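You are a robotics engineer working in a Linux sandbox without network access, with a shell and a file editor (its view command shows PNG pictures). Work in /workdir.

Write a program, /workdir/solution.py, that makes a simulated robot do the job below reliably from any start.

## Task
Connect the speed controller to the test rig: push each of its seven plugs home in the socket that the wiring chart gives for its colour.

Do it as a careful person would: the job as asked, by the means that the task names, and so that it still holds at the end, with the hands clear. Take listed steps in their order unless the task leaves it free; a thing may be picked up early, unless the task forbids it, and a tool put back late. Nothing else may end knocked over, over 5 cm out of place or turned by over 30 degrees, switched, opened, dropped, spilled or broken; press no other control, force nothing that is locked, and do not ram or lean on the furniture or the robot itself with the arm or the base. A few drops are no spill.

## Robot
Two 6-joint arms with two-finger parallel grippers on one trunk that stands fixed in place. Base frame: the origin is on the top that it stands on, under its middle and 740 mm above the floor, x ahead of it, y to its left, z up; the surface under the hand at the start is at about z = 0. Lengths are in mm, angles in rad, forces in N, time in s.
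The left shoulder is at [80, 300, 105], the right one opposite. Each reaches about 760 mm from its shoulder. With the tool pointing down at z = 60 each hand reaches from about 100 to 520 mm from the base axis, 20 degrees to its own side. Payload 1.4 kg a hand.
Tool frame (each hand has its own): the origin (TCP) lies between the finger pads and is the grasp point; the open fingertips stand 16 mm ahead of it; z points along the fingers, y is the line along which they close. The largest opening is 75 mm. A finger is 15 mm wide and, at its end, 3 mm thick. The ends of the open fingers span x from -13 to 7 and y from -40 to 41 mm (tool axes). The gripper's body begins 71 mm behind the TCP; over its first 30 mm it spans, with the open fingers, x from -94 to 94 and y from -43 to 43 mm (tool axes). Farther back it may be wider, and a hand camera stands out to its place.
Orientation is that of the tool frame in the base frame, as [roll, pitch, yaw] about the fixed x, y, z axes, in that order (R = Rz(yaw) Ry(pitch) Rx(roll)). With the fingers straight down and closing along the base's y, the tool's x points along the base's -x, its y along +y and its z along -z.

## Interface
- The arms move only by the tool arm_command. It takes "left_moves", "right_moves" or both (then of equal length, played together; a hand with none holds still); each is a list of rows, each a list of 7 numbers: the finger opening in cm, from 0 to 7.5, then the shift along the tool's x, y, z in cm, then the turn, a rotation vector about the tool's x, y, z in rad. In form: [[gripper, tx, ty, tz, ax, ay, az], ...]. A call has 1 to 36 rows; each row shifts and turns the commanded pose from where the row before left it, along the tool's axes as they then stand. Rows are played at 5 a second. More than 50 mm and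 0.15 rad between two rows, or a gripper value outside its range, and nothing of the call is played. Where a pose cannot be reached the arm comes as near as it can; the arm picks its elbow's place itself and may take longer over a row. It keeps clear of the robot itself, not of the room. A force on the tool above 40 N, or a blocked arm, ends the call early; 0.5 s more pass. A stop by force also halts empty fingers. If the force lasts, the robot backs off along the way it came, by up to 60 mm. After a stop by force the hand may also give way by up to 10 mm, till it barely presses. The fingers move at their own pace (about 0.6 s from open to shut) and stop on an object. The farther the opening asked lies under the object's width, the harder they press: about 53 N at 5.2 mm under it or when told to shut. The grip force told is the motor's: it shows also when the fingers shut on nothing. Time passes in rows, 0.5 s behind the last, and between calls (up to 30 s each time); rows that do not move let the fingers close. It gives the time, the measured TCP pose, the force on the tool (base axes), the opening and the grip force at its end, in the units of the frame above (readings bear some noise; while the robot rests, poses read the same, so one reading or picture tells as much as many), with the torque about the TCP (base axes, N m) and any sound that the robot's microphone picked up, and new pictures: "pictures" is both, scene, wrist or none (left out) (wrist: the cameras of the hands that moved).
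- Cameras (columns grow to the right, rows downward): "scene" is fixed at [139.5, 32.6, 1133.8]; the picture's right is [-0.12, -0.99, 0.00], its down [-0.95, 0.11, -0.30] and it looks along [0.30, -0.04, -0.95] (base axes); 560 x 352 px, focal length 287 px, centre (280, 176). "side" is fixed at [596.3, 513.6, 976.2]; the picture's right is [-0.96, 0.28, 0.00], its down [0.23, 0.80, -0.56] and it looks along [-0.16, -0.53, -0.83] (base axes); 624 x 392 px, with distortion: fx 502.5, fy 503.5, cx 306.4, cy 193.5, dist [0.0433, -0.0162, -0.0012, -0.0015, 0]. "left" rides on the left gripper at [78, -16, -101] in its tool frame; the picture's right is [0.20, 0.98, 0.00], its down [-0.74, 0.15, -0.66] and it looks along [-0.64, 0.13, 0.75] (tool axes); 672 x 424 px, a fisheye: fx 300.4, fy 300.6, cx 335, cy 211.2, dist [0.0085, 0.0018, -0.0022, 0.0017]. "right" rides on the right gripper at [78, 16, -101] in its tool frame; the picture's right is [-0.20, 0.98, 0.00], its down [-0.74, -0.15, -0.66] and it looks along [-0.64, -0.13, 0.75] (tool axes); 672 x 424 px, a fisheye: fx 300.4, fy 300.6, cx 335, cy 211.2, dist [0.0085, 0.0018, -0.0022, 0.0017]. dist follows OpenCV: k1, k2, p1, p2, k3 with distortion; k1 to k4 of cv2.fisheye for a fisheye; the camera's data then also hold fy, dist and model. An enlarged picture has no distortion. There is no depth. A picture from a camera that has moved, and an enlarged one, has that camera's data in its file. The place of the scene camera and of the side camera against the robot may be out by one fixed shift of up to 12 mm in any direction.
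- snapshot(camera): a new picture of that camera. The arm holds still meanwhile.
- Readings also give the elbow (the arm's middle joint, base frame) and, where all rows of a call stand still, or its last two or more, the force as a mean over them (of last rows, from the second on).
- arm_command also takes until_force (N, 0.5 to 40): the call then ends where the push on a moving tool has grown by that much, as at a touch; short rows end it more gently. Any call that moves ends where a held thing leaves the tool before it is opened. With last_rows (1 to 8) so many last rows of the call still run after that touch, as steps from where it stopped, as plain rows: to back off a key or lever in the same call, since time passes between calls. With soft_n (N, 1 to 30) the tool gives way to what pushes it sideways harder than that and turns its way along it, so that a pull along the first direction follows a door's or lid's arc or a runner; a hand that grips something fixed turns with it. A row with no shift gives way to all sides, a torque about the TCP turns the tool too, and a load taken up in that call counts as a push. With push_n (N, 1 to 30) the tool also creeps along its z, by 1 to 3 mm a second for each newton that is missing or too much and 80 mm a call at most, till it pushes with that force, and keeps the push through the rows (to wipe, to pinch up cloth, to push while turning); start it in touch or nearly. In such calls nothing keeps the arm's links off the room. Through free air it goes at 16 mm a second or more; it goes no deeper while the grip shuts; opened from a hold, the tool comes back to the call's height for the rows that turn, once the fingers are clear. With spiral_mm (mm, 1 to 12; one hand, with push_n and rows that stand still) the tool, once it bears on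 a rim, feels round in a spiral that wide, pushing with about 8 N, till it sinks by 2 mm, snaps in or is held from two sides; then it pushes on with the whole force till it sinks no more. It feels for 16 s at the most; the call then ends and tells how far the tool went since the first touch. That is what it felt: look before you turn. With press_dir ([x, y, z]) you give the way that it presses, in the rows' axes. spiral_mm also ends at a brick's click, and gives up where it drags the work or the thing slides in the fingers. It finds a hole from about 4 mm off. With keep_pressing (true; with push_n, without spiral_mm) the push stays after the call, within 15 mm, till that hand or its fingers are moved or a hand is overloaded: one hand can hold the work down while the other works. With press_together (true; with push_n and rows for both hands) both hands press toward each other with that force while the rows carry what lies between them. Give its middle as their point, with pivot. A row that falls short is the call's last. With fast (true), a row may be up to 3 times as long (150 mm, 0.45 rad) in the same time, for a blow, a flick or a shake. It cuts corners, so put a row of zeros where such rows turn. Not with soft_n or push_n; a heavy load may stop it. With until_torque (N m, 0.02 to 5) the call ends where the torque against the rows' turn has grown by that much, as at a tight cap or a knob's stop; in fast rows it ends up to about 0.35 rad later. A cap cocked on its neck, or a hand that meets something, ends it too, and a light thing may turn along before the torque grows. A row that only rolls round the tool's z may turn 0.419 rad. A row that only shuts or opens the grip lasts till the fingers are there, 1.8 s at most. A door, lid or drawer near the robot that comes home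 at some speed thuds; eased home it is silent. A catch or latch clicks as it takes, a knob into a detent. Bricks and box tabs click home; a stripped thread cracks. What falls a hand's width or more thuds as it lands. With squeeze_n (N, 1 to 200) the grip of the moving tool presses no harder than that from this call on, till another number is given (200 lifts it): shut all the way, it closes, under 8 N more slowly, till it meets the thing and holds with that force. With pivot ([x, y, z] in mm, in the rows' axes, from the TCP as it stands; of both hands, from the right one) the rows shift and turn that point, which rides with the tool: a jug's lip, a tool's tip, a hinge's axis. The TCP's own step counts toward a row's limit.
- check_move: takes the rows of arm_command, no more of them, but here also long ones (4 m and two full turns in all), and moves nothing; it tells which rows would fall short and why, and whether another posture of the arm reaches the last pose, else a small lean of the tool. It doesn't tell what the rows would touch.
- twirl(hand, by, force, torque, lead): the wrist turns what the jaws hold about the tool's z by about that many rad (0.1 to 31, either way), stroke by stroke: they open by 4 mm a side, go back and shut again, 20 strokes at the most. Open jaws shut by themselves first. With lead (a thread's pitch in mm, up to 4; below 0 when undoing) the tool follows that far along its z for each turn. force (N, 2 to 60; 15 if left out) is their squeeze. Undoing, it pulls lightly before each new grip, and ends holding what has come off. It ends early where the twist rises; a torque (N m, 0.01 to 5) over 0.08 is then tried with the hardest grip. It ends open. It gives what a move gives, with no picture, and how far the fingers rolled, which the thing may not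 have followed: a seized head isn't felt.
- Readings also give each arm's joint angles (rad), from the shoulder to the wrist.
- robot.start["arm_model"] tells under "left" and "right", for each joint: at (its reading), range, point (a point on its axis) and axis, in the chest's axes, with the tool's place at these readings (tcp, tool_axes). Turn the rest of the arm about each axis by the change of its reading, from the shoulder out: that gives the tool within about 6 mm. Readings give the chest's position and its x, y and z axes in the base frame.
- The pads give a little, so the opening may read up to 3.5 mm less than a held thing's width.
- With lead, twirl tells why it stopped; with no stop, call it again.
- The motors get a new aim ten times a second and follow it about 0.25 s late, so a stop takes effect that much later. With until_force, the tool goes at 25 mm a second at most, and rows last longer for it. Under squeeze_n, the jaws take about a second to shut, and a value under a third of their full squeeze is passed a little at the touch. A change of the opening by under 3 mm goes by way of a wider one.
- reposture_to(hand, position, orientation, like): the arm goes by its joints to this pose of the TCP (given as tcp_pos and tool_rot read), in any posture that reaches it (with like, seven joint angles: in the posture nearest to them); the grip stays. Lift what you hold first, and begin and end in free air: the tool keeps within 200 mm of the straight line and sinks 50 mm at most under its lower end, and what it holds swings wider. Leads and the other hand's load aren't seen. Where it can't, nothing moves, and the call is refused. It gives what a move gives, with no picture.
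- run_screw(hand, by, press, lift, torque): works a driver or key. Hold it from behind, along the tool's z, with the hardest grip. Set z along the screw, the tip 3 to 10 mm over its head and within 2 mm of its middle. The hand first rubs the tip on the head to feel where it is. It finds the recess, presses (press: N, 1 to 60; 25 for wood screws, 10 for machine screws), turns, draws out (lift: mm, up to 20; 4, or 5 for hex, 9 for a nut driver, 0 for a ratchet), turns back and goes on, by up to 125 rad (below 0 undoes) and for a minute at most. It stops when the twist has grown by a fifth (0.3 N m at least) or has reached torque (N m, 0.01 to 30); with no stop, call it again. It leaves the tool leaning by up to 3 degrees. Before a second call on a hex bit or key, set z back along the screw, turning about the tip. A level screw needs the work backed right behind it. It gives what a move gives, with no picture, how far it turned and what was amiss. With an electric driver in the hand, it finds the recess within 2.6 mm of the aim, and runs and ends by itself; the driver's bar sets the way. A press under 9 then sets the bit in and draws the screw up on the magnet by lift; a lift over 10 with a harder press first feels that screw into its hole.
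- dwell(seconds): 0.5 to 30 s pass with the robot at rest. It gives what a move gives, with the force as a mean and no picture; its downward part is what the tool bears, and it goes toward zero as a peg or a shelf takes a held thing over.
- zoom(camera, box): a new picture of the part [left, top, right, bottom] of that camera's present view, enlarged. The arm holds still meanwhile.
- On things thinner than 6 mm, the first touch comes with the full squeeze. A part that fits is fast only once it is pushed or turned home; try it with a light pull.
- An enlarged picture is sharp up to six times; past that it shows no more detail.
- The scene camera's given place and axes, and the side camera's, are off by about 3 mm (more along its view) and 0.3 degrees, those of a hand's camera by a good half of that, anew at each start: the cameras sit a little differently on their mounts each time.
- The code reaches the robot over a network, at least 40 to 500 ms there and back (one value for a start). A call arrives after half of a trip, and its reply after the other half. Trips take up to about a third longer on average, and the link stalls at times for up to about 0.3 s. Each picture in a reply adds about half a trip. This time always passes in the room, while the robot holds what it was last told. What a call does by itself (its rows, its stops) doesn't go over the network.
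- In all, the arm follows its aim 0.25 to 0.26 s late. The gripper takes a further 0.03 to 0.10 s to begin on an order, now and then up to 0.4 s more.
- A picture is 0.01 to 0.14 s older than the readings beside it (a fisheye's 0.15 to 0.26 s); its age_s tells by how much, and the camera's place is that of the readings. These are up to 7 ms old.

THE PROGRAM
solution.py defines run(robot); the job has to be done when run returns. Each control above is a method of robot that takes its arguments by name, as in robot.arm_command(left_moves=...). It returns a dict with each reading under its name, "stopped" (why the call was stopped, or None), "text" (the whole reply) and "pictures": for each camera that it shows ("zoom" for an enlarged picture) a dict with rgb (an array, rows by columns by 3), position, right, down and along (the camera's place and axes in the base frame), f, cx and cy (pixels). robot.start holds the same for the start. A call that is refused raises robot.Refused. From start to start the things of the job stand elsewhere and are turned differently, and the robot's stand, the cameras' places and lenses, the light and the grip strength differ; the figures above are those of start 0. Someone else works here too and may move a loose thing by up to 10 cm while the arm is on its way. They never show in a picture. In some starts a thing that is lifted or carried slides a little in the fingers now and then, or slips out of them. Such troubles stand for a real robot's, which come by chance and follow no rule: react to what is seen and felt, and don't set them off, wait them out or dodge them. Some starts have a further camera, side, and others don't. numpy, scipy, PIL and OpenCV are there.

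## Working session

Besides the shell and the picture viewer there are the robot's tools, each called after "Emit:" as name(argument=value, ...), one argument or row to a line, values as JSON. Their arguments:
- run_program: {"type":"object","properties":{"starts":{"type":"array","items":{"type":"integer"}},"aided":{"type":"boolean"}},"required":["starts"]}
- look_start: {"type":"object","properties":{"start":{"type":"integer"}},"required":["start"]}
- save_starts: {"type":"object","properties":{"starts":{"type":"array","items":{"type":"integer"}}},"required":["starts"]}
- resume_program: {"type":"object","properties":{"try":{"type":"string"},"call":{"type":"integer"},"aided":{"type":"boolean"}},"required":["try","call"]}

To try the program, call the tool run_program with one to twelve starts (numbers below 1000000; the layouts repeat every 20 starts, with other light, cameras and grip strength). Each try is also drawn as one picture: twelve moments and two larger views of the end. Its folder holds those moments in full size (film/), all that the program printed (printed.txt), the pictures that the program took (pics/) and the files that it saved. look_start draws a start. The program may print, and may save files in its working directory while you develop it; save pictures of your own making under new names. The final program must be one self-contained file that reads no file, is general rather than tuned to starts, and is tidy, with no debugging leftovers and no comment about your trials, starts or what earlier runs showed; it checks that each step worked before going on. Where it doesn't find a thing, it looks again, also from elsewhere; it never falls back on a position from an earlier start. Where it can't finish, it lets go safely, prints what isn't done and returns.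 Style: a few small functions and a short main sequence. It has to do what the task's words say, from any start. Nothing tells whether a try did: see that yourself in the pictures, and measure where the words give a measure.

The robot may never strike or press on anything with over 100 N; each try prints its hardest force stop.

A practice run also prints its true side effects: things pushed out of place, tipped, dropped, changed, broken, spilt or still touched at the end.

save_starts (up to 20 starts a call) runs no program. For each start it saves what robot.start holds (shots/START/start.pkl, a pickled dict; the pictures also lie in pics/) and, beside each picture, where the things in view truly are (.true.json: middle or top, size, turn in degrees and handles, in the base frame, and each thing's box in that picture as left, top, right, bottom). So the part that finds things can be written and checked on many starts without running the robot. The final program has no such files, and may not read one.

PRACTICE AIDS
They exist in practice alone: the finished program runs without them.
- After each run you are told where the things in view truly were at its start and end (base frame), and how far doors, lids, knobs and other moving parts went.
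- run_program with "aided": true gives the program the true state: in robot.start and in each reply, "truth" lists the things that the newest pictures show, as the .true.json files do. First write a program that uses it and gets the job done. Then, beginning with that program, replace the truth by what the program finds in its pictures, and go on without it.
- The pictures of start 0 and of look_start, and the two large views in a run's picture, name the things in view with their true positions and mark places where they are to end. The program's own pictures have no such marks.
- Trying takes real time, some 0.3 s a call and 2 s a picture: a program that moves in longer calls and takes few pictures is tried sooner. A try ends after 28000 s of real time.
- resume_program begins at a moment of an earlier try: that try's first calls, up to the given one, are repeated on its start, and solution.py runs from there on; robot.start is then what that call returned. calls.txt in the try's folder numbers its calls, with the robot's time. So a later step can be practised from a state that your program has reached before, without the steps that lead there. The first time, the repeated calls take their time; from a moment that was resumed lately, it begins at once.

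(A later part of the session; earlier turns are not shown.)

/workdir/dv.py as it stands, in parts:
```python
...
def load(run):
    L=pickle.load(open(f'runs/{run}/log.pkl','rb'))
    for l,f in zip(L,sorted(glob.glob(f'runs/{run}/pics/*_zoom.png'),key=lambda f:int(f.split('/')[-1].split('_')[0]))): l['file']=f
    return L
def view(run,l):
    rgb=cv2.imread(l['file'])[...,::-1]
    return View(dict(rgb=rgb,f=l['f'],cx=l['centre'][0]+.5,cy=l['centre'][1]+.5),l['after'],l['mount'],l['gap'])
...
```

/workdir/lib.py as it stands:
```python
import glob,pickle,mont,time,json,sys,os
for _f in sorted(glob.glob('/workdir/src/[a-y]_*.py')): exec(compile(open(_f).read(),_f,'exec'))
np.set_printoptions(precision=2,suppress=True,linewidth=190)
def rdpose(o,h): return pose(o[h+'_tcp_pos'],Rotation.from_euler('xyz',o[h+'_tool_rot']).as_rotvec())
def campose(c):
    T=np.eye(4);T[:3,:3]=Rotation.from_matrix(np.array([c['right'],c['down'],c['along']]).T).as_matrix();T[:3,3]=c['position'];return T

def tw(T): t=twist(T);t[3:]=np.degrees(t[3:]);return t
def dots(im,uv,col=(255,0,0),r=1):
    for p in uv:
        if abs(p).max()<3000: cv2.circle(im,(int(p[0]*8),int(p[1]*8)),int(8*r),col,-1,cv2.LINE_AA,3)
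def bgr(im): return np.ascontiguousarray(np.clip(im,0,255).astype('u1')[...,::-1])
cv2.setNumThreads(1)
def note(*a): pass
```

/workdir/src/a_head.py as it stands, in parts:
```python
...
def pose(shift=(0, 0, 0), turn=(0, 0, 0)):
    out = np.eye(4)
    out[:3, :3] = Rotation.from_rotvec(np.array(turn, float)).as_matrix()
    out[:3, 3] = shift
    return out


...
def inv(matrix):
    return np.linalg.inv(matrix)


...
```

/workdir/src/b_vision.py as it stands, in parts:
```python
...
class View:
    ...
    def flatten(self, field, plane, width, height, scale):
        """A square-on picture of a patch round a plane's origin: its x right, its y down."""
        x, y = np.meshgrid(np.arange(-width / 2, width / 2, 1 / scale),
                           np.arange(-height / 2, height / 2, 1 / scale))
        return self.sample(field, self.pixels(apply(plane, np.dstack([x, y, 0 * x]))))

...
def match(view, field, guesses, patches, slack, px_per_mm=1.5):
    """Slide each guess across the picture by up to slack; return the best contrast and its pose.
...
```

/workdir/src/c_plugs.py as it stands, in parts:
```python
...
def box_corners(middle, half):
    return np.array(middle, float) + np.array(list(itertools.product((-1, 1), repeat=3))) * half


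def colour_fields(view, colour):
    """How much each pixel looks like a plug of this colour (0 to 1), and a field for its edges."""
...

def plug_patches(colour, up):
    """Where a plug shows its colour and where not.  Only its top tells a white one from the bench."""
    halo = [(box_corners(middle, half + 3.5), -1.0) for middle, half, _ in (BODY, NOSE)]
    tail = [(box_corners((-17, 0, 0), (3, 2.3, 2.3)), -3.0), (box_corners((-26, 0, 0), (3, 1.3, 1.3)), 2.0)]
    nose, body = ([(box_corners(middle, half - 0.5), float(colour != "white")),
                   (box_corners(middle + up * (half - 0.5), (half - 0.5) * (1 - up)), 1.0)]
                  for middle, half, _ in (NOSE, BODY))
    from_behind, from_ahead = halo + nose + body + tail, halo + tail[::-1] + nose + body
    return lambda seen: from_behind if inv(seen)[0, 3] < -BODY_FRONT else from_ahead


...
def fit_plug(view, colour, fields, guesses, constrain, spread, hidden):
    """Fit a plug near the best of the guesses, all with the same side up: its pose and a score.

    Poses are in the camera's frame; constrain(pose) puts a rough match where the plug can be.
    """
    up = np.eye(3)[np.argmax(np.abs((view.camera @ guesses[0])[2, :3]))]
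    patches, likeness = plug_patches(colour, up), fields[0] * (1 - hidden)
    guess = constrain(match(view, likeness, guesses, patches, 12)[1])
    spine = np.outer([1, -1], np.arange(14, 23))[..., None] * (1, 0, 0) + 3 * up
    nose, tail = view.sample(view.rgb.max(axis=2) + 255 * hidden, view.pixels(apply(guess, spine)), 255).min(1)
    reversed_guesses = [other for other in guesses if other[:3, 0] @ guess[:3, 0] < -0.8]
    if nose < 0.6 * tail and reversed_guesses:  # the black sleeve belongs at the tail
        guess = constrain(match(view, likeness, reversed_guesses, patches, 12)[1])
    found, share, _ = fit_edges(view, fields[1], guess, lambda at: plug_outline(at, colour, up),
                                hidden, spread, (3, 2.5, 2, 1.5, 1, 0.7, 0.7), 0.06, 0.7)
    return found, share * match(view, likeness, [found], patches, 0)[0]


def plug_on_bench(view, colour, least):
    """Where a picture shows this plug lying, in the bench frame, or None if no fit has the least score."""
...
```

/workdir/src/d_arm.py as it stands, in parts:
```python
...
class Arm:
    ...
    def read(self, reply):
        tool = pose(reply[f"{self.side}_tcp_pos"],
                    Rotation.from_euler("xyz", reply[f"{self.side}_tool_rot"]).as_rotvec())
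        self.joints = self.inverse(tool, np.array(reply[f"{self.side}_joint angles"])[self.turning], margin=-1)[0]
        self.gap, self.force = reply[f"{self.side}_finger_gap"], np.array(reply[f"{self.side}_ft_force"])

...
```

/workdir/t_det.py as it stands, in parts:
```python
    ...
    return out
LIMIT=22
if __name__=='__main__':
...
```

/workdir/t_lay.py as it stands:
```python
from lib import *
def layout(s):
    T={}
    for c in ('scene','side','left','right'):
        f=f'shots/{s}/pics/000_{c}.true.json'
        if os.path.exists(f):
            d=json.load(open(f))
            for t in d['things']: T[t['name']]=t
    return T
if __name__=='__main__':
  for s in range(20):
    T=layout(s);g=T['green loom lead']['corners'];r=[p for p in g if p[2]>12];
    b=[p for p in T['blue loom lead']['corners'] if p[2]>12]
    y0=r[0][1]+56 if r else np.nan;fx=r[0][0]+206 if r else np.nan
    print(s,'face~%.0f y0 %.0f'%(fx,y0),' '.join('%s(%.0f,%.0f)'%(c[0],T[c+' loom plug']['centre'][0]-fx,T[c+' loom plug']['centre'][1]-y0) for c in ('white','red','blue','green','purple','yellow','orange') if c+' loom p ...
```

View /workdir/v/b.png

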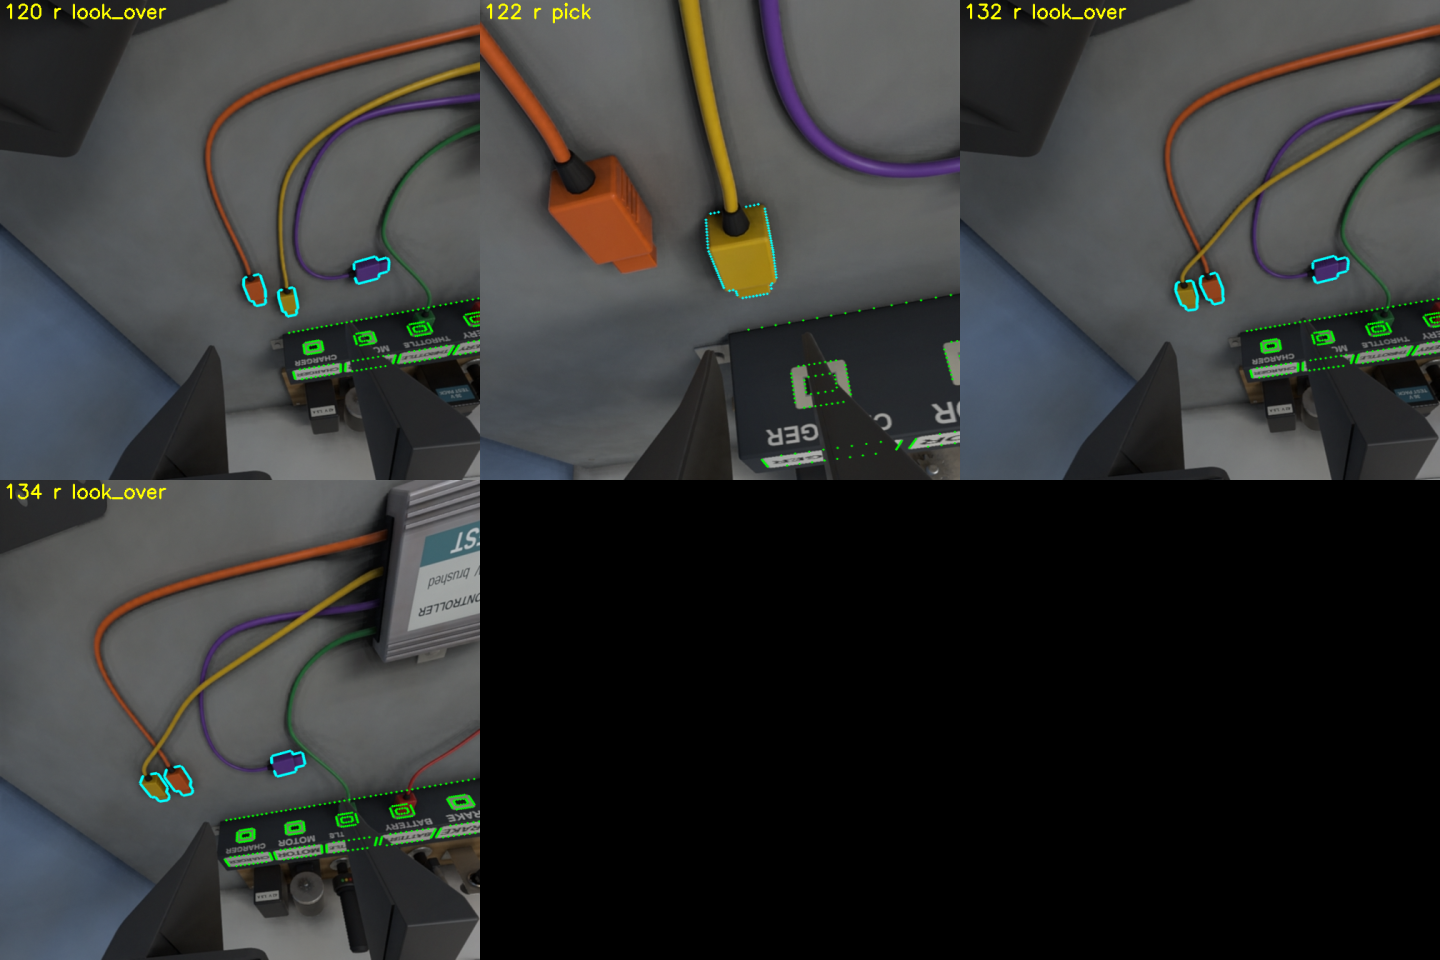

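View /workdir/v/a.png

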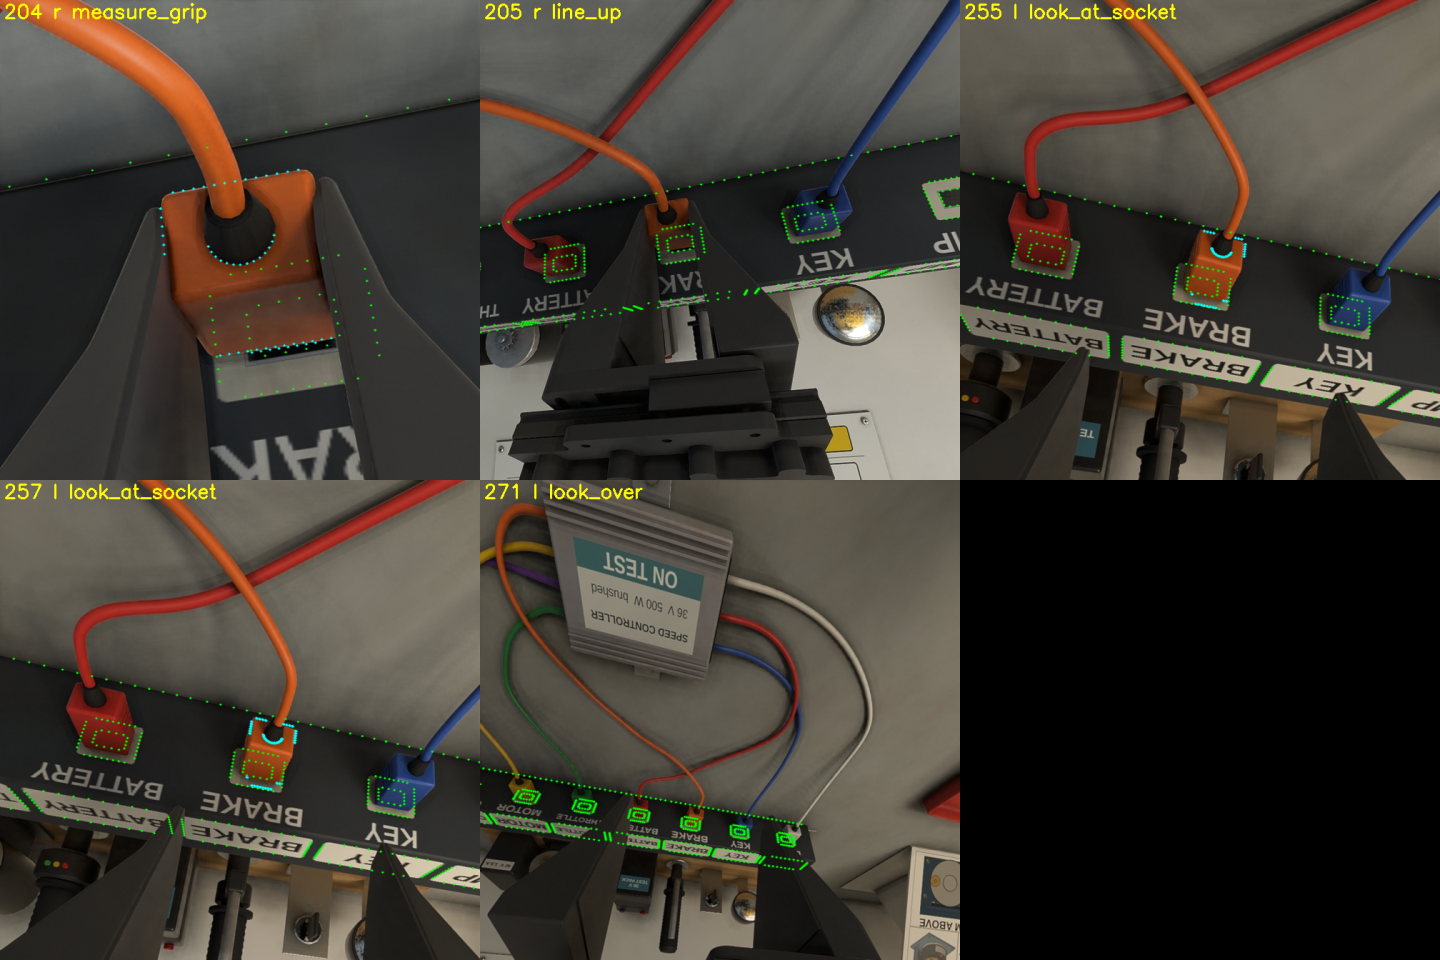

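```bash
cd /workdir && f(){ grep -v -E "  see " runs/$1/notes.txt | cut -c1-150; }; f 013_start39 | awk '/== blue subject red/,0' | grep -v "rig \[.*\] \(0.9\|1.0\)" | grep -v press | head -64; echo; f 013_start27 | grep -v "rig \[" | awk '/== orange/,0' | head -22; echo;  f 013_start38 | grep -v "rig \[" | awk '/== orange/,0' | head -22
```

```text
== blue subject red left blockers ['red']
    spot [-95 220   8] wish [-75.7 138.2] room [[26.1 39.  33.5 26.1]]
    plug [122] 0.73 [ 0.8 -0.7  0.2 -0.6  0.6  0.1] opening 36
    closed 20.3 [-0.3 -1.2  0.4  0.1  0.1  0.3]
    carried [ 0.8 -0.2  0. ] gap 20.3
== blue subject blue left blockers []
    plug [134] 0.72 [ 1.1 -0.5  0.  -0.4  0.4 -1. ] opening 36
    closed 20.2 [-0.2 -0.9 -0.1 -0.2 -0.2  0.1]
    carried [ 0.1 -0.1  0.2] gap 20.2
    in hand [138] 0.96/0.87 [-0.4  0.2  0.9  0.8] gap 20.2
    in hand [141] 0.94/0.74 [-0.6  0.1  0.9  0.9] gap 20.2
    tip [-14.7   1.1  -2. ] 4
  *[149] 273s  heard: snap
== red subject red left blockers []
    rig [158] 0.88 [ 0.6  0.8 -0.6 -0.1  0.  -0. ]
!! red it is no longer where it was
== red subject red left blockers []
    rig [166] 0.89 [ 0.2  0.7 -0.2 -0.1  0.   0.1]
!! red it is no longer where it was
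== red subject red left blockers []
    rig [174] 0.87 [ 0.7  0.3 -0.4 -0.2 -0.  -0. ]
!! red it is no longer where it was
== yellow subject yellow right blockers []
    rig [183] 0.00 [ -1.4 -12.    9.9  -2.6  -0.5   3. ]
    plug [183] 0.73 [ 0.9 -0.4  0.   0.4  0.5  2.7] opening 36
    closed 20.0 [ 0.4  1.1  0.3  0.2 -0.2  0.1]
    carried [-0.3 -0.4  0.7] gap 20.0
    in hand [187] 1.09/0.81 [-0.4 -0.3  1.   1. ] gap 20.0
    in hand [191] 1.10/0.74 [-1.1 -0.1  1.3  1.3] gap 20.0
    tip [-13.1   0.4  -0.1] 1
  *[196] 376s  heard: snap
== white subject white left blockers []
    rig [206] 0.15 [  9.3 -13.2  -3.7   2.2  -0.6  -2.4]
    plug [206] 0.41 [ 2.5  1.6 -0.1 -0.3  0.   0.1] opening 36
    closed 20.1 [-0.1 -0.8 -0.1  0.1 -0.1  0. ]
    carried [-0.5  0.  -0.1] gap 20.1
    in hand [212] 1.27/0.50 None gap 20.1
!! white it does not sit well in the fingers
    carried [-0.2  0.5  0.2] gap 20.1
== white subject white left blockers []
    rig [222] 0.12 [  9.4 -12.3  -4.    2.4  -0.4  -2.9]
    plug [222] 0.42 [ 2.1  1.3  0.3  0.  -0.4  0.3] opening 36
    closed 19.9 [ 0.3 -0.2 -0.3 -0.   0.   0.1]
    carried [-2.1  2.1  0.1] gap 19.9
    in hand [227] 1.31/0.46 None gap 19.9
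!! white it does not sit well in the fingers
    carried [-0.3  0.4  1.3] gap 19.9
== white subject white left blockers []
    rig [237] 0.47 [ 9.9 -1.3 -1.7  2.3 -0.6 -2.9]
    plug [237] 0.42 [ 3.   1.6  0.2  0.1 -0.1 -0.3] opening 36
    closed 19.7 [-0.7 -0.2  0.7 -0.  -0.2 -0.1]
    carried [ 0.9  0.9 -0.4] gap 19.7
    in hand [246] 1.28/0.44 None gap 19.7
!! white it does not sit well in the fingers
    carried [-0.4  0.6 -0.5] gap 19.7
== orange subject orange right blockers []
    rig [255] 0.70 [ -3.3 -30.5  -0.1  -0.1   0.3  -0.2]
    rig [257] 0.00 [ -0.3 -12.8 -15.8  -0.    0.    0. ]
    plug [257] 0.65 [2.  1.2 0.  0.1 0.5 0.4] opening 36
    closed 20.5 [ 0.   0.8  0.7 -0.   0.  -0.1]
    carried [ 0.2  0.3 -0.4] gap 20.5
    in hand [265] 1.17/0.76 [-0.3 -0.2  1.1  0.8] gap 20.5
    in hand [269] 1.17/0.91 [-0.7 -0.1  1.1  1.4] gap 20.5
    tip [-13.8   2.3   0.8] 4

== orange subject orange left blockers []
    plug [240] 0.58 [-0.2  1.  -0.2 -0.3  0.2 -3.8] opening 36
    closed 21.1 [-2.3  0.7 -1.9 -0.1 -0.  -0. ]
!! orange the fingers did not close on the plug alone
    carried [-1.3  1.5  4. ] gap 20.9
  *[246] 429s  left hand out of reach, approached as far as the arm can: row 1 (row 1: the arm can't take that pose from this posture; short by 0.0 mm
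== orange subject orange left blockers []
    plug [254] 0.56 [ 0.9 -6.5 -0.7  0.2  0.3 -1.5] opening 36
    closed 0.0 [-4.5  0.6 -6.6  0.1 -0.5 -0. ]
!! orange the fingers did not close on the plug alone
== orange subject orange left blockers []
    plug [267] 0.58 [ 0.5 -4.8 -0.6  0.1  0.2 -1.7] opening 36
    closed 0.2 [-7.7  6.8 -8.5 -1.4 -1.1  1. ]
!! orange the fingers did not close on the plug alone
== orange subject orange left blockers []
    plug [280] 0.57 [ 0.9 -1.6 -0.4  0.1  0.1 -1.5] opening 36
    closed 20.3 [-0.6 -1.4 -1.6  0.2 -0.1  0.1]
    carried [ 1.  -1.2 -0.2] gap 20.3
    in hand [288] 1.20/0.80 [-1.4  0.3 -2.7  2. ] gap 20.3
    in hand [291] 1.19/0.76 [-2.2  0.2 -2.4  2.1] gap 20.3
    tip [-14.1  -0.1  -0.1] 0
    press -10 (1, 2, 2) tip [-10.3   0.2   0.5] [-2.9  0.4  0.2]

== orange subject orange right blockers []
    spot [-120  -15    8] wish [-120.  -15.] room [[29.7 41.6 53.8 63.4]]
    plug [177] 0.73 [ 0.8 -0.4 -0.1  0.2  0.6 -0.1] opening 36
    closed 20.0 [-1.   0.5 -0.3 -0.  -0.2 -0.3]
    carried [ 0.2  0.1 -0.2] gap 19.9
== orange subject orange left blockers []
    plug [190] 0.7 [ 1.4  1.6 -0.2 -0.1  0.4 -1. ] opening 36
    closed 20.4 [-0.2 -0.4 -0.4  0.  -0.  -0. ]
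    carried [ 0.5 -0.7  0.1] gap 19.7
    in hand [195] 1.10/0.85 [-0.7  0.5 -1.7 -2. ] gap 19.7
    in hand [198] 1.15/0.90 [-1.   0.6 -2.1  0.1] gap 19.7
    tip [-13.6   0.1   1.1] 4
    press -10 (1, 2, 2) tip [-9.6  0.7  3.8] [-2.3  0.  -0.7]
    press -6 (3, 4, 5, 6, 6) tip [-8.2  0.9  3.7] [-8.7  0.   0. ]
    press -18 (-4.0, 0, 0) tip [-19.9  -0.2  -0.8] [-0.8 -0.1 -0.5]
    in hand [209] 1.11/0.93 [-1.1  0.5 -1.4 -2.5] gap 19.7
    in hand [213] 1.17/0.88 [-1.1  0.6 -2.   0.1] gap 19.7
    tip [-15.    0.6  -0.7] 4
    press -10 (1, 2, 2) tip [-9.7  0.   2.9] [-2.5  1.1 -0.8]
    press -6 (3, 4, 5, 6, 6) tip [-8.5  0.2  3.1] [-7.3  0.2 -0.2]
    press -18 (-4.0, 0, 0) tip [-21.3  -0.1  -2.5] [-0.4  0.5 -0.5]
    in hand [224] 1.11/0.88 [-1.   0.5 -1.6 -1.9] gap 19.7
```

```bash
cd /workdir && python dv.py 013_start39 3 480 156-158 204-212 255 && cp v/a.png v/b.png && python dv.py 013_start27 3 480 238-240 252-254 280; grep -v -E "  see " runs/013_start39/notes.txt | awk '/rig .265|rig .266/,0' | grep -E "rig|!!|==|tip" | grep -v press| head -24 | cut -c1-120
```

```text
    rig [266] 0.98 [-0.5 -1.3  1.8  0.2  0.1  0. ]
    rig [270] 0.98 [ 1.6  1.2 -0.  -0.1  0.  -0.3]
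    tip [-13.8   2.3   0.8] 4
    rig [281] 0.98 [-0.8 -1.2  1.1  0.2  0.2  0.1]
    rig [285] 0.99 [ 0.8  0.7 -0.4 -0.1 -0.  -0.2]
    tip [-14.4  -0.8  -2.8] 4
== red subject red left blockers []
    rig [300] 1.00 [-1.2  0.2 -0.5  0.2  0.3  0.1]
    rig [302] 0.92 [ 0.9 -1.   0.3 -0.2 -0.   0.1]
    rig [308] 0.94 [-0.2  0.6  1.  -0.4  0.3  0.1]
    rig [312] 0.57 [ 1.8  0.1 -0.5  0.1 -0.1  0.3]
!! red the socket is not to be seen
    rig [318] 0.99 [-1.5  0.6 -0.2  0.2  0.3  0.1]
== red subject red left blockers []
    rig [320] 0.99 [-0.8 -0.1 -0.6  0.2  0.2  0.2]
    rig [322] 0.87 [ 0.5 -0.6  0.4 -0.2  0.1 -0. ]
!! red it is no longer where it was
    rig [326] 0.99 [-1.4  0.8 -0.2  0.2  0.2  0. ]
== red subject red left blockers []
    rig [328] 0.98 [-1.3  0.7 -0.1  0.1  0.2  0.1]
    rig [330] 0.87 [-0.  -0.7  0.1 -0.2  0.1  0.1]
!! red it is no longer where it was
    rig [334] 0.99 [-1.4  1.  -0.3  0.3  0.3  0.1]
== white subject white left blockers []
```

View /workdir/v/b.png

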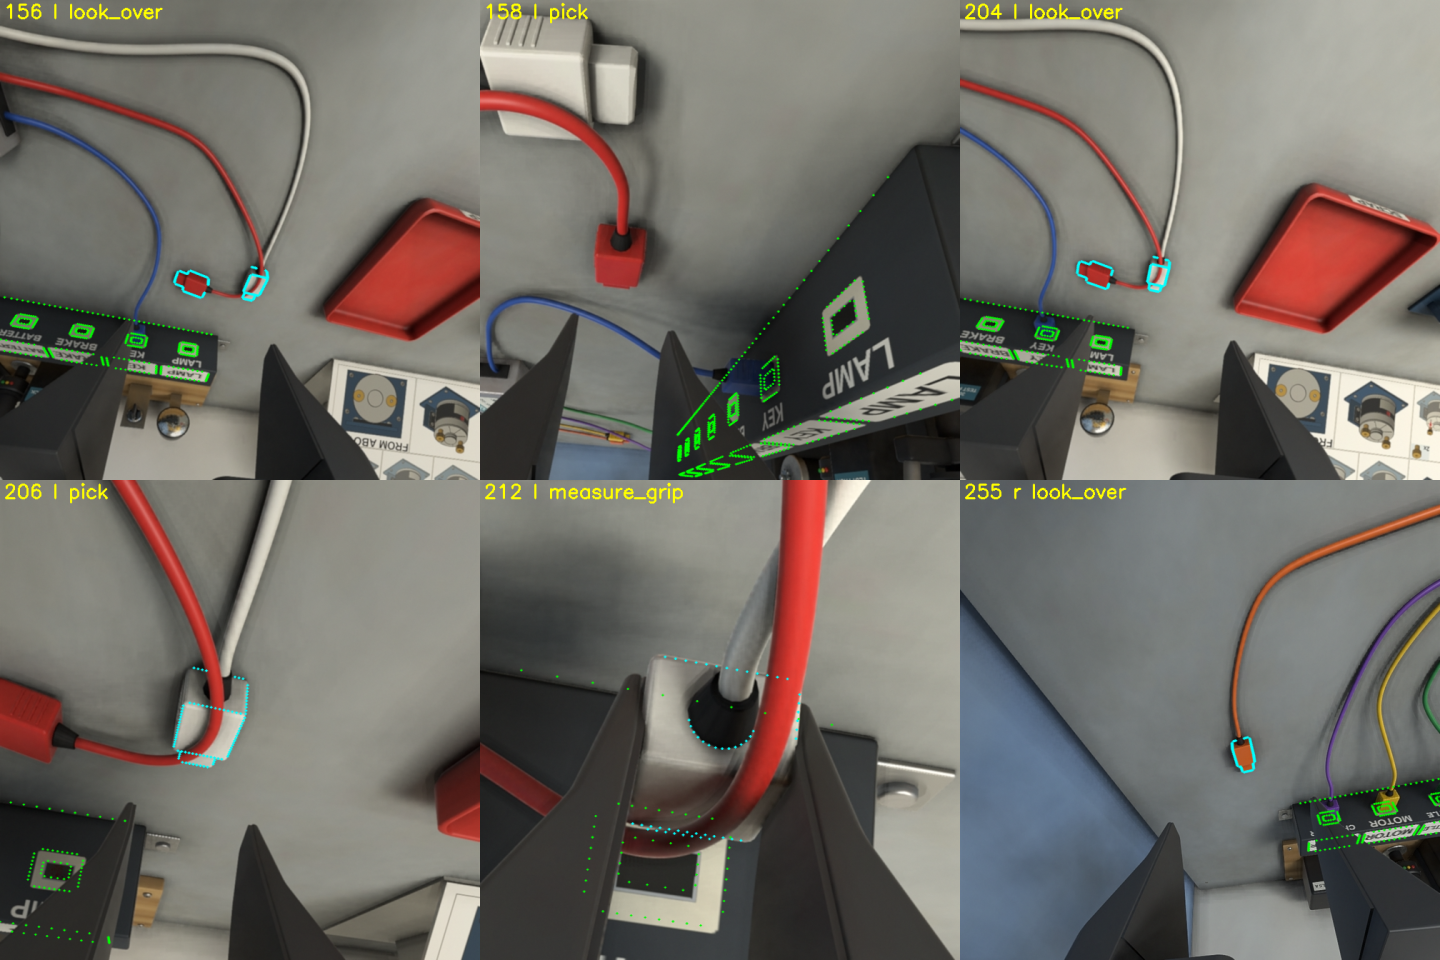

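View /workdir/v/a.png

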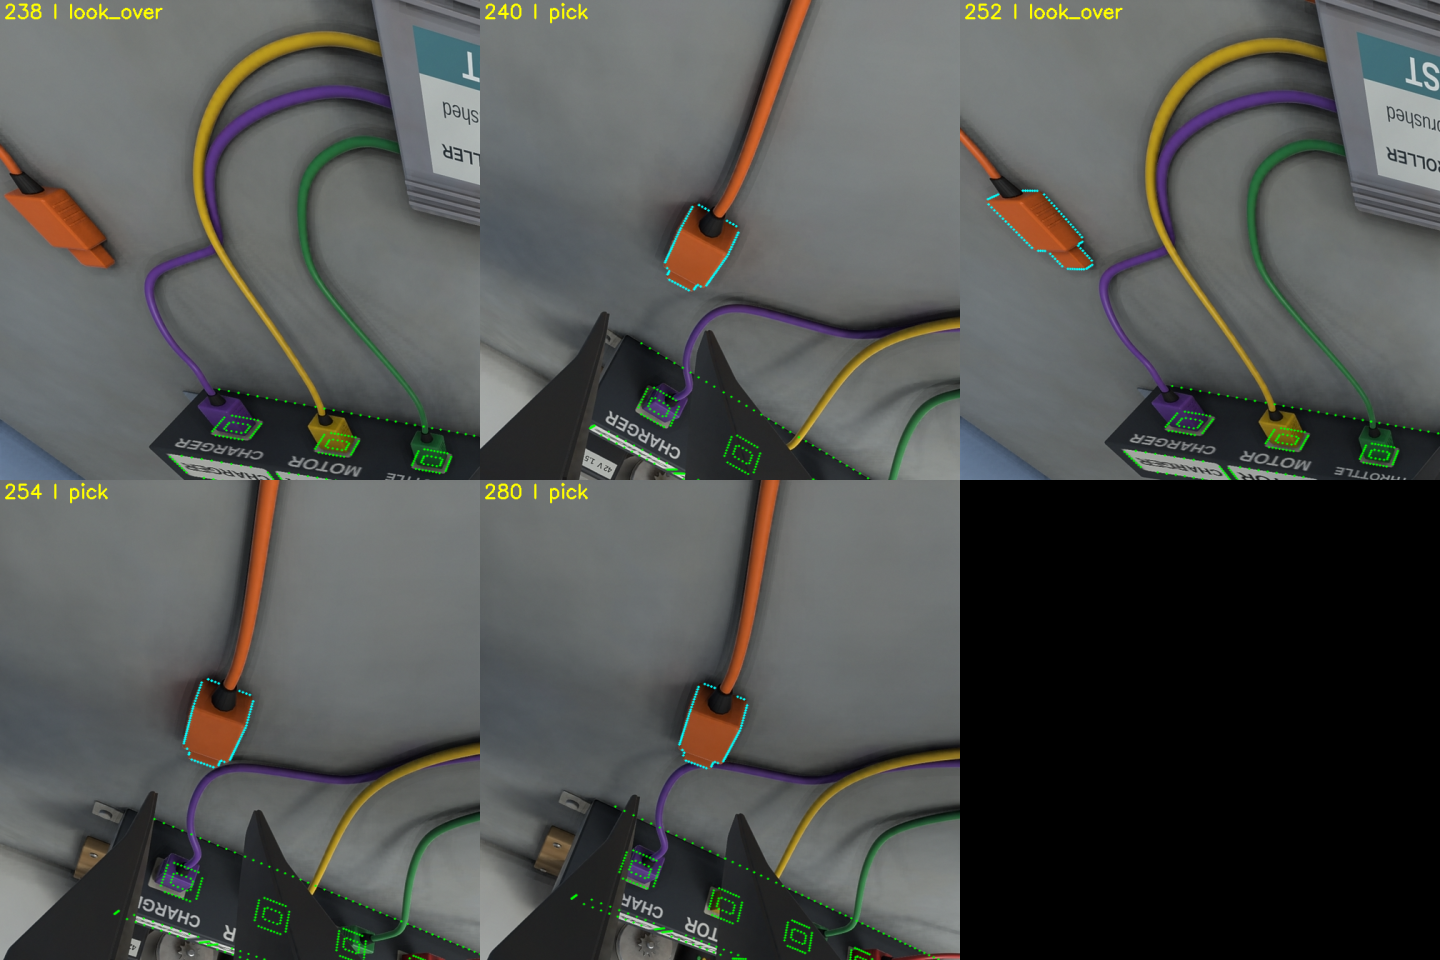

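```bash
cd /workdir && cat > t_one.py <<'E'
from lib import *
import lib,dv
run,n,c=sys.argv[1],int(sys.argv[2]),sys.argv[3]
l=[l for l in dv.load(run) if l['n']==n][0];v=dv.view(run,l)
fp=lib.fit_plug
def spy(*a):
    o=fp(*a);print('  guess',tw(v.camera@a[3][0])[:3].round(),'->',tw(v.camera@o[0]).round(),round(o[1],2));return o
lib.fit_plug=spy
f=lib.plug_on_bench(v,c,0);print(v.score,None if f is None else tw(f))
fields=colour_fields(v,c);above=v.flatten(fields[0]*(1-v.hand),inv(v.camera)@pose((-200,0,12)),400,1120,.5)
cv2.imwrite('v/a.png',cv2.resize((above.T*200).clip(0,255).astype('u1'),None,fx=1.5,fy=1.5))
E
python t_one.py 013_start39 158 red; python t_one.py 013_start25 158 yellow; grep -A3 "== yellow" runs/013_start25/notes.txt | head -12; python dv.py 013_start39 3 480 308 312
```

```text
  guess [-94. 214.   8.] -> [-94. 214.   8.  -0.   0. -94.] 0.34
  guess [-94. 214.  10.] -> [-96. 214.  10.  69. -70. -70.] 0.14
  guess [-92. 238.   8.] -> [ -94.  221.    8.   -0.   -0. -102.] 0.19
  guess [-92. 238.  10.] -> [-92. 223.  11.  75. -59. -59.] 0.12
  guess [-104.  274.    8.] -> [-117.  266.    8.   -0.    0.  154.] 0.04
  guess [-104.  274.   11.] -> [-118.  269.   11.   26.  113.  113.] 0.04
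0.34 [-93.94 214.03   7.98  -0.03   0.03 -93.59]
== yellow subject yellow right blockers []
    rig [157] 0.99 [ 2.1  4.6 -3.1  0.5 -0.1  0.4]
    see [157] orange 0.58 [ -99.  -284.8    8.    -0.1   -0.1]
    rig [159] 0.38 [ 2.2  5.7  8.2 -2.6 -0.3  3.1]
--
== yellow subject yellow right blockers []
    rig [167] 0.99 [ 2.8  4.5 -3.3  0.7 -0.2  0.5]
    see [167] orange 0.65 [ -98.9 -285.3    8.    -0.1   -0.5]
    rig [169] 1.00 [ 1.  -0.4  1.1 -0.6  0.1  0.2]
--
== yellow subject yellow right blockers []
    rig [227] 0.99 [ 2.9  4.  -3.2  0.8 -0.2  0.5]Traceback (most recent call last):
  File "/workdir/t_one.py", line 4, in <module>
    l=[l for l in dv.load(run) if l['n']==n][0];v=dv.view(run,l)
      ~~~~~~~~~~~~~~~~~~~~~~~~~~~~~~~~~~~~~~^^^
IndexError: list index out of range
```

```bash
cd /workdir && cp v/a.png v/b.png && python - <<'E'
exec(open('/dev/stdin').read()) if 0 else None
def sub(p,*pairs):
    s=open(p).read()
    for a,b in zip(pairs[::2],pairs[1::2]):
        assert s.count(a)==1,(p,a,s.count(a));s=s.replace(a,b)
    open(p,'w').write(s)
open('ed.py','w').write('''def sub(p,*pairs):
    s=open('/workdir/src/'+p).read()
    for a,b in zip(pairs[::2],pairs[1::2]):
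        assert s.count(a)==1,(p,a,s.count(a));s=s.replace(a,b)
    open('/workdir/src/'+p,'w').write(s)
''')
sub('src/c_plugs.py','def plug_patches(colour, up):','def plug_patches(colour, up, tail_weight=1.0):',
'(3, 2.3, 2.3)), -3.0), (box_corners((-26, 0, 0), (3, 1.3, 1.3)), 2.0)]','(3, 2.3, 2.3)), -3 * tail_weight),\n            (box_corners((-26, 0, 0), (3, 1.3, 1.3)), 2 * tail_weight)]',
'match(view, likeness, [found], patches, 0)[0]','match(view, likeness, [found], plug_patches(colour, up, 0), 0)[0]')
E
python t_one.py 013_start39 158 red;python t_one.py 013_start25 159 yellow; python t_one.py 013_start25 169 yellow; python t_one.py 013_start39 206 white; sed -i 's/^LIMIT=22/LIMIT=14/' t_det.py; python t_det.py 012 013
```

```text
  guess [-94. 214.   8.] -> [-94. 214.   8.  -0.   0. -94.] 0.37
  guess [-94. 214.  10.] -> [-96. 214.  10.  69. -70. -70.] 0.17
  guess [-92. 238.   8.] -> [ -94.  221.    8.   -0.   -0. -102.] 0.26
  guess [-92. 238.  10.] -> [-92. 223.  11.  75. -59. -59.] 0.15
  guess [-104.  274.    8.] -> [-117.  266.    8.   -0.    0.  154.] 0.03
  guess [-104.  274.   11.] -> [-118.  269.   11.   26.  113.  113.] 0.03
0.37 [-93.94 214.03   7.98  -0.03   0.03 -93.59]
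  guess [ -94. -320.    8.] -> [ -94. -320.    8.   -0.   -0.   -8.] 0.36
  guess [ -94. -320.   11.] -> [ -95. -320.   10.   89.  -18.  -18.] 0.18
  guess [-118. -318.    8.] -> [-102. -318.    8.    0.   -0.    2.] 0.22
  guess [-118. -318.   10.] -> [-100. -320.   11.   89.  -19.  -19.] 0.16
  guess [-142. -294.    8.] -> [-134. -298.    8.   -0.    0.  147.] 0.0
  guess [-142. -294.   11.] -> [-152. -286.   10.   42.  101.  101.] 0.01
0.36 [ -93.65 -319.75    8.02   -0.02   -0.     -7.77]
  guess [ -96. -318.    8.] -> [ -94. -319.    8.   -0.    0.   -7.] 0.35
  guess [ -96. -318.   10.] -> [-104. -317.   10.   90.    9.    9.] 0.17
  guess [-120. -316.    8.] -> [ -99. -319.    8.   -0.   -0.  -15.] 0.15
  guess [-120. -316.   10.] -> [-101. -319.   11.   88.  -21.  -21.] 0.14
  guess [-146. -288.    8.] -> [-151. -278.    8.    0.    0.  156.] 0.01
  guess [-146. -288.   10.] -> [-153. -280.   11.   44.   99.   99.] 0.0
  guess [ -72. -320.    8.] -> [ -94. -320.    8.    0.   -0.   -3.] 0.36
  guess [ -72. -320.   10.] -> [ -90. -320.   11.   31.  110.  110.] 0.08
0.36 [ -94.12 -319.74    7.9     0.16   -0.01   -3.06]
  guess [ -2. 474.   8.] -> [  30.  500.    8.   -0.   -0. -156.] 0.17
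  guess [ -2. 474.  10.] -> [  0. 483.  10.  90.  -0.  -0.] 0.1
  guess [-100.  290.    8.] -> [-109.  288.    8.   -0.    0.   -1.] 0.4
  guess [-100.  290.   10.] -> [-115.  296.   10.   90.    7.    7.] 0.05
  guess [-172.  296.    8.] -> [-165.  296.    8.   -0.   -0.   -7.] 0.02
  guess [-172.  296.   11.] -> [-183.  293.   10.    1.  127.  127.] 0.02
0.4 [-108.78  288.13    7.93   -0.19    0.03   -1.35]
red 91 good 91 score pct 0/5/25/50 [0.53 0.68 0.81 0.84] absent max [0. 0. 0.]
orange 102 good 102 score pct 0/5/25/50 [0.53 0.65 0.81 0.84] absent max [0. 0. 0.]
yellow 89 good 89 score pct 0/5/25/50 [0.52 0.56 0.65 0.71] absent max [0. 0. 0.]
green 113 good 113 score pct 0/5/25/50 [0.54 0.62 0.68 0.81] absent max [0. 0. 0.]
blue 114 good 114 score pct 0/5/25/50 [0.71 0.75 0.83 0.86] absent max [0.05 0.05 0.05]
purple 116 good 116 score pct 0/5/25/50 [0.53 0.72 0.79 0.85] absent max [0. 0. 0.]
white 101 good 95 score pct 0/5/25/50 [0.45 0.84 0.91 0.96] absent max [0.24 0.27 0.32]
    bad 012_start26 81 look_over 0.28 [-147. -251.    0.    0.   -0.   -5.]
    bad 012_start30 41 look_over 0.25 [ -81. -284.   -0.    0.   -0.    7.]
    bad 013_start25 65 look_over 0.27 [-153. -282.    0.    0.   -0.    1.]
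    bad 013_start25 67 look_over 0.26 [-153. -281.    0.    0.   -0.    1.]
    bad 013_start25 94 look_over 0.26 [-153. -282.    0.    0.   -0.    1.]
```

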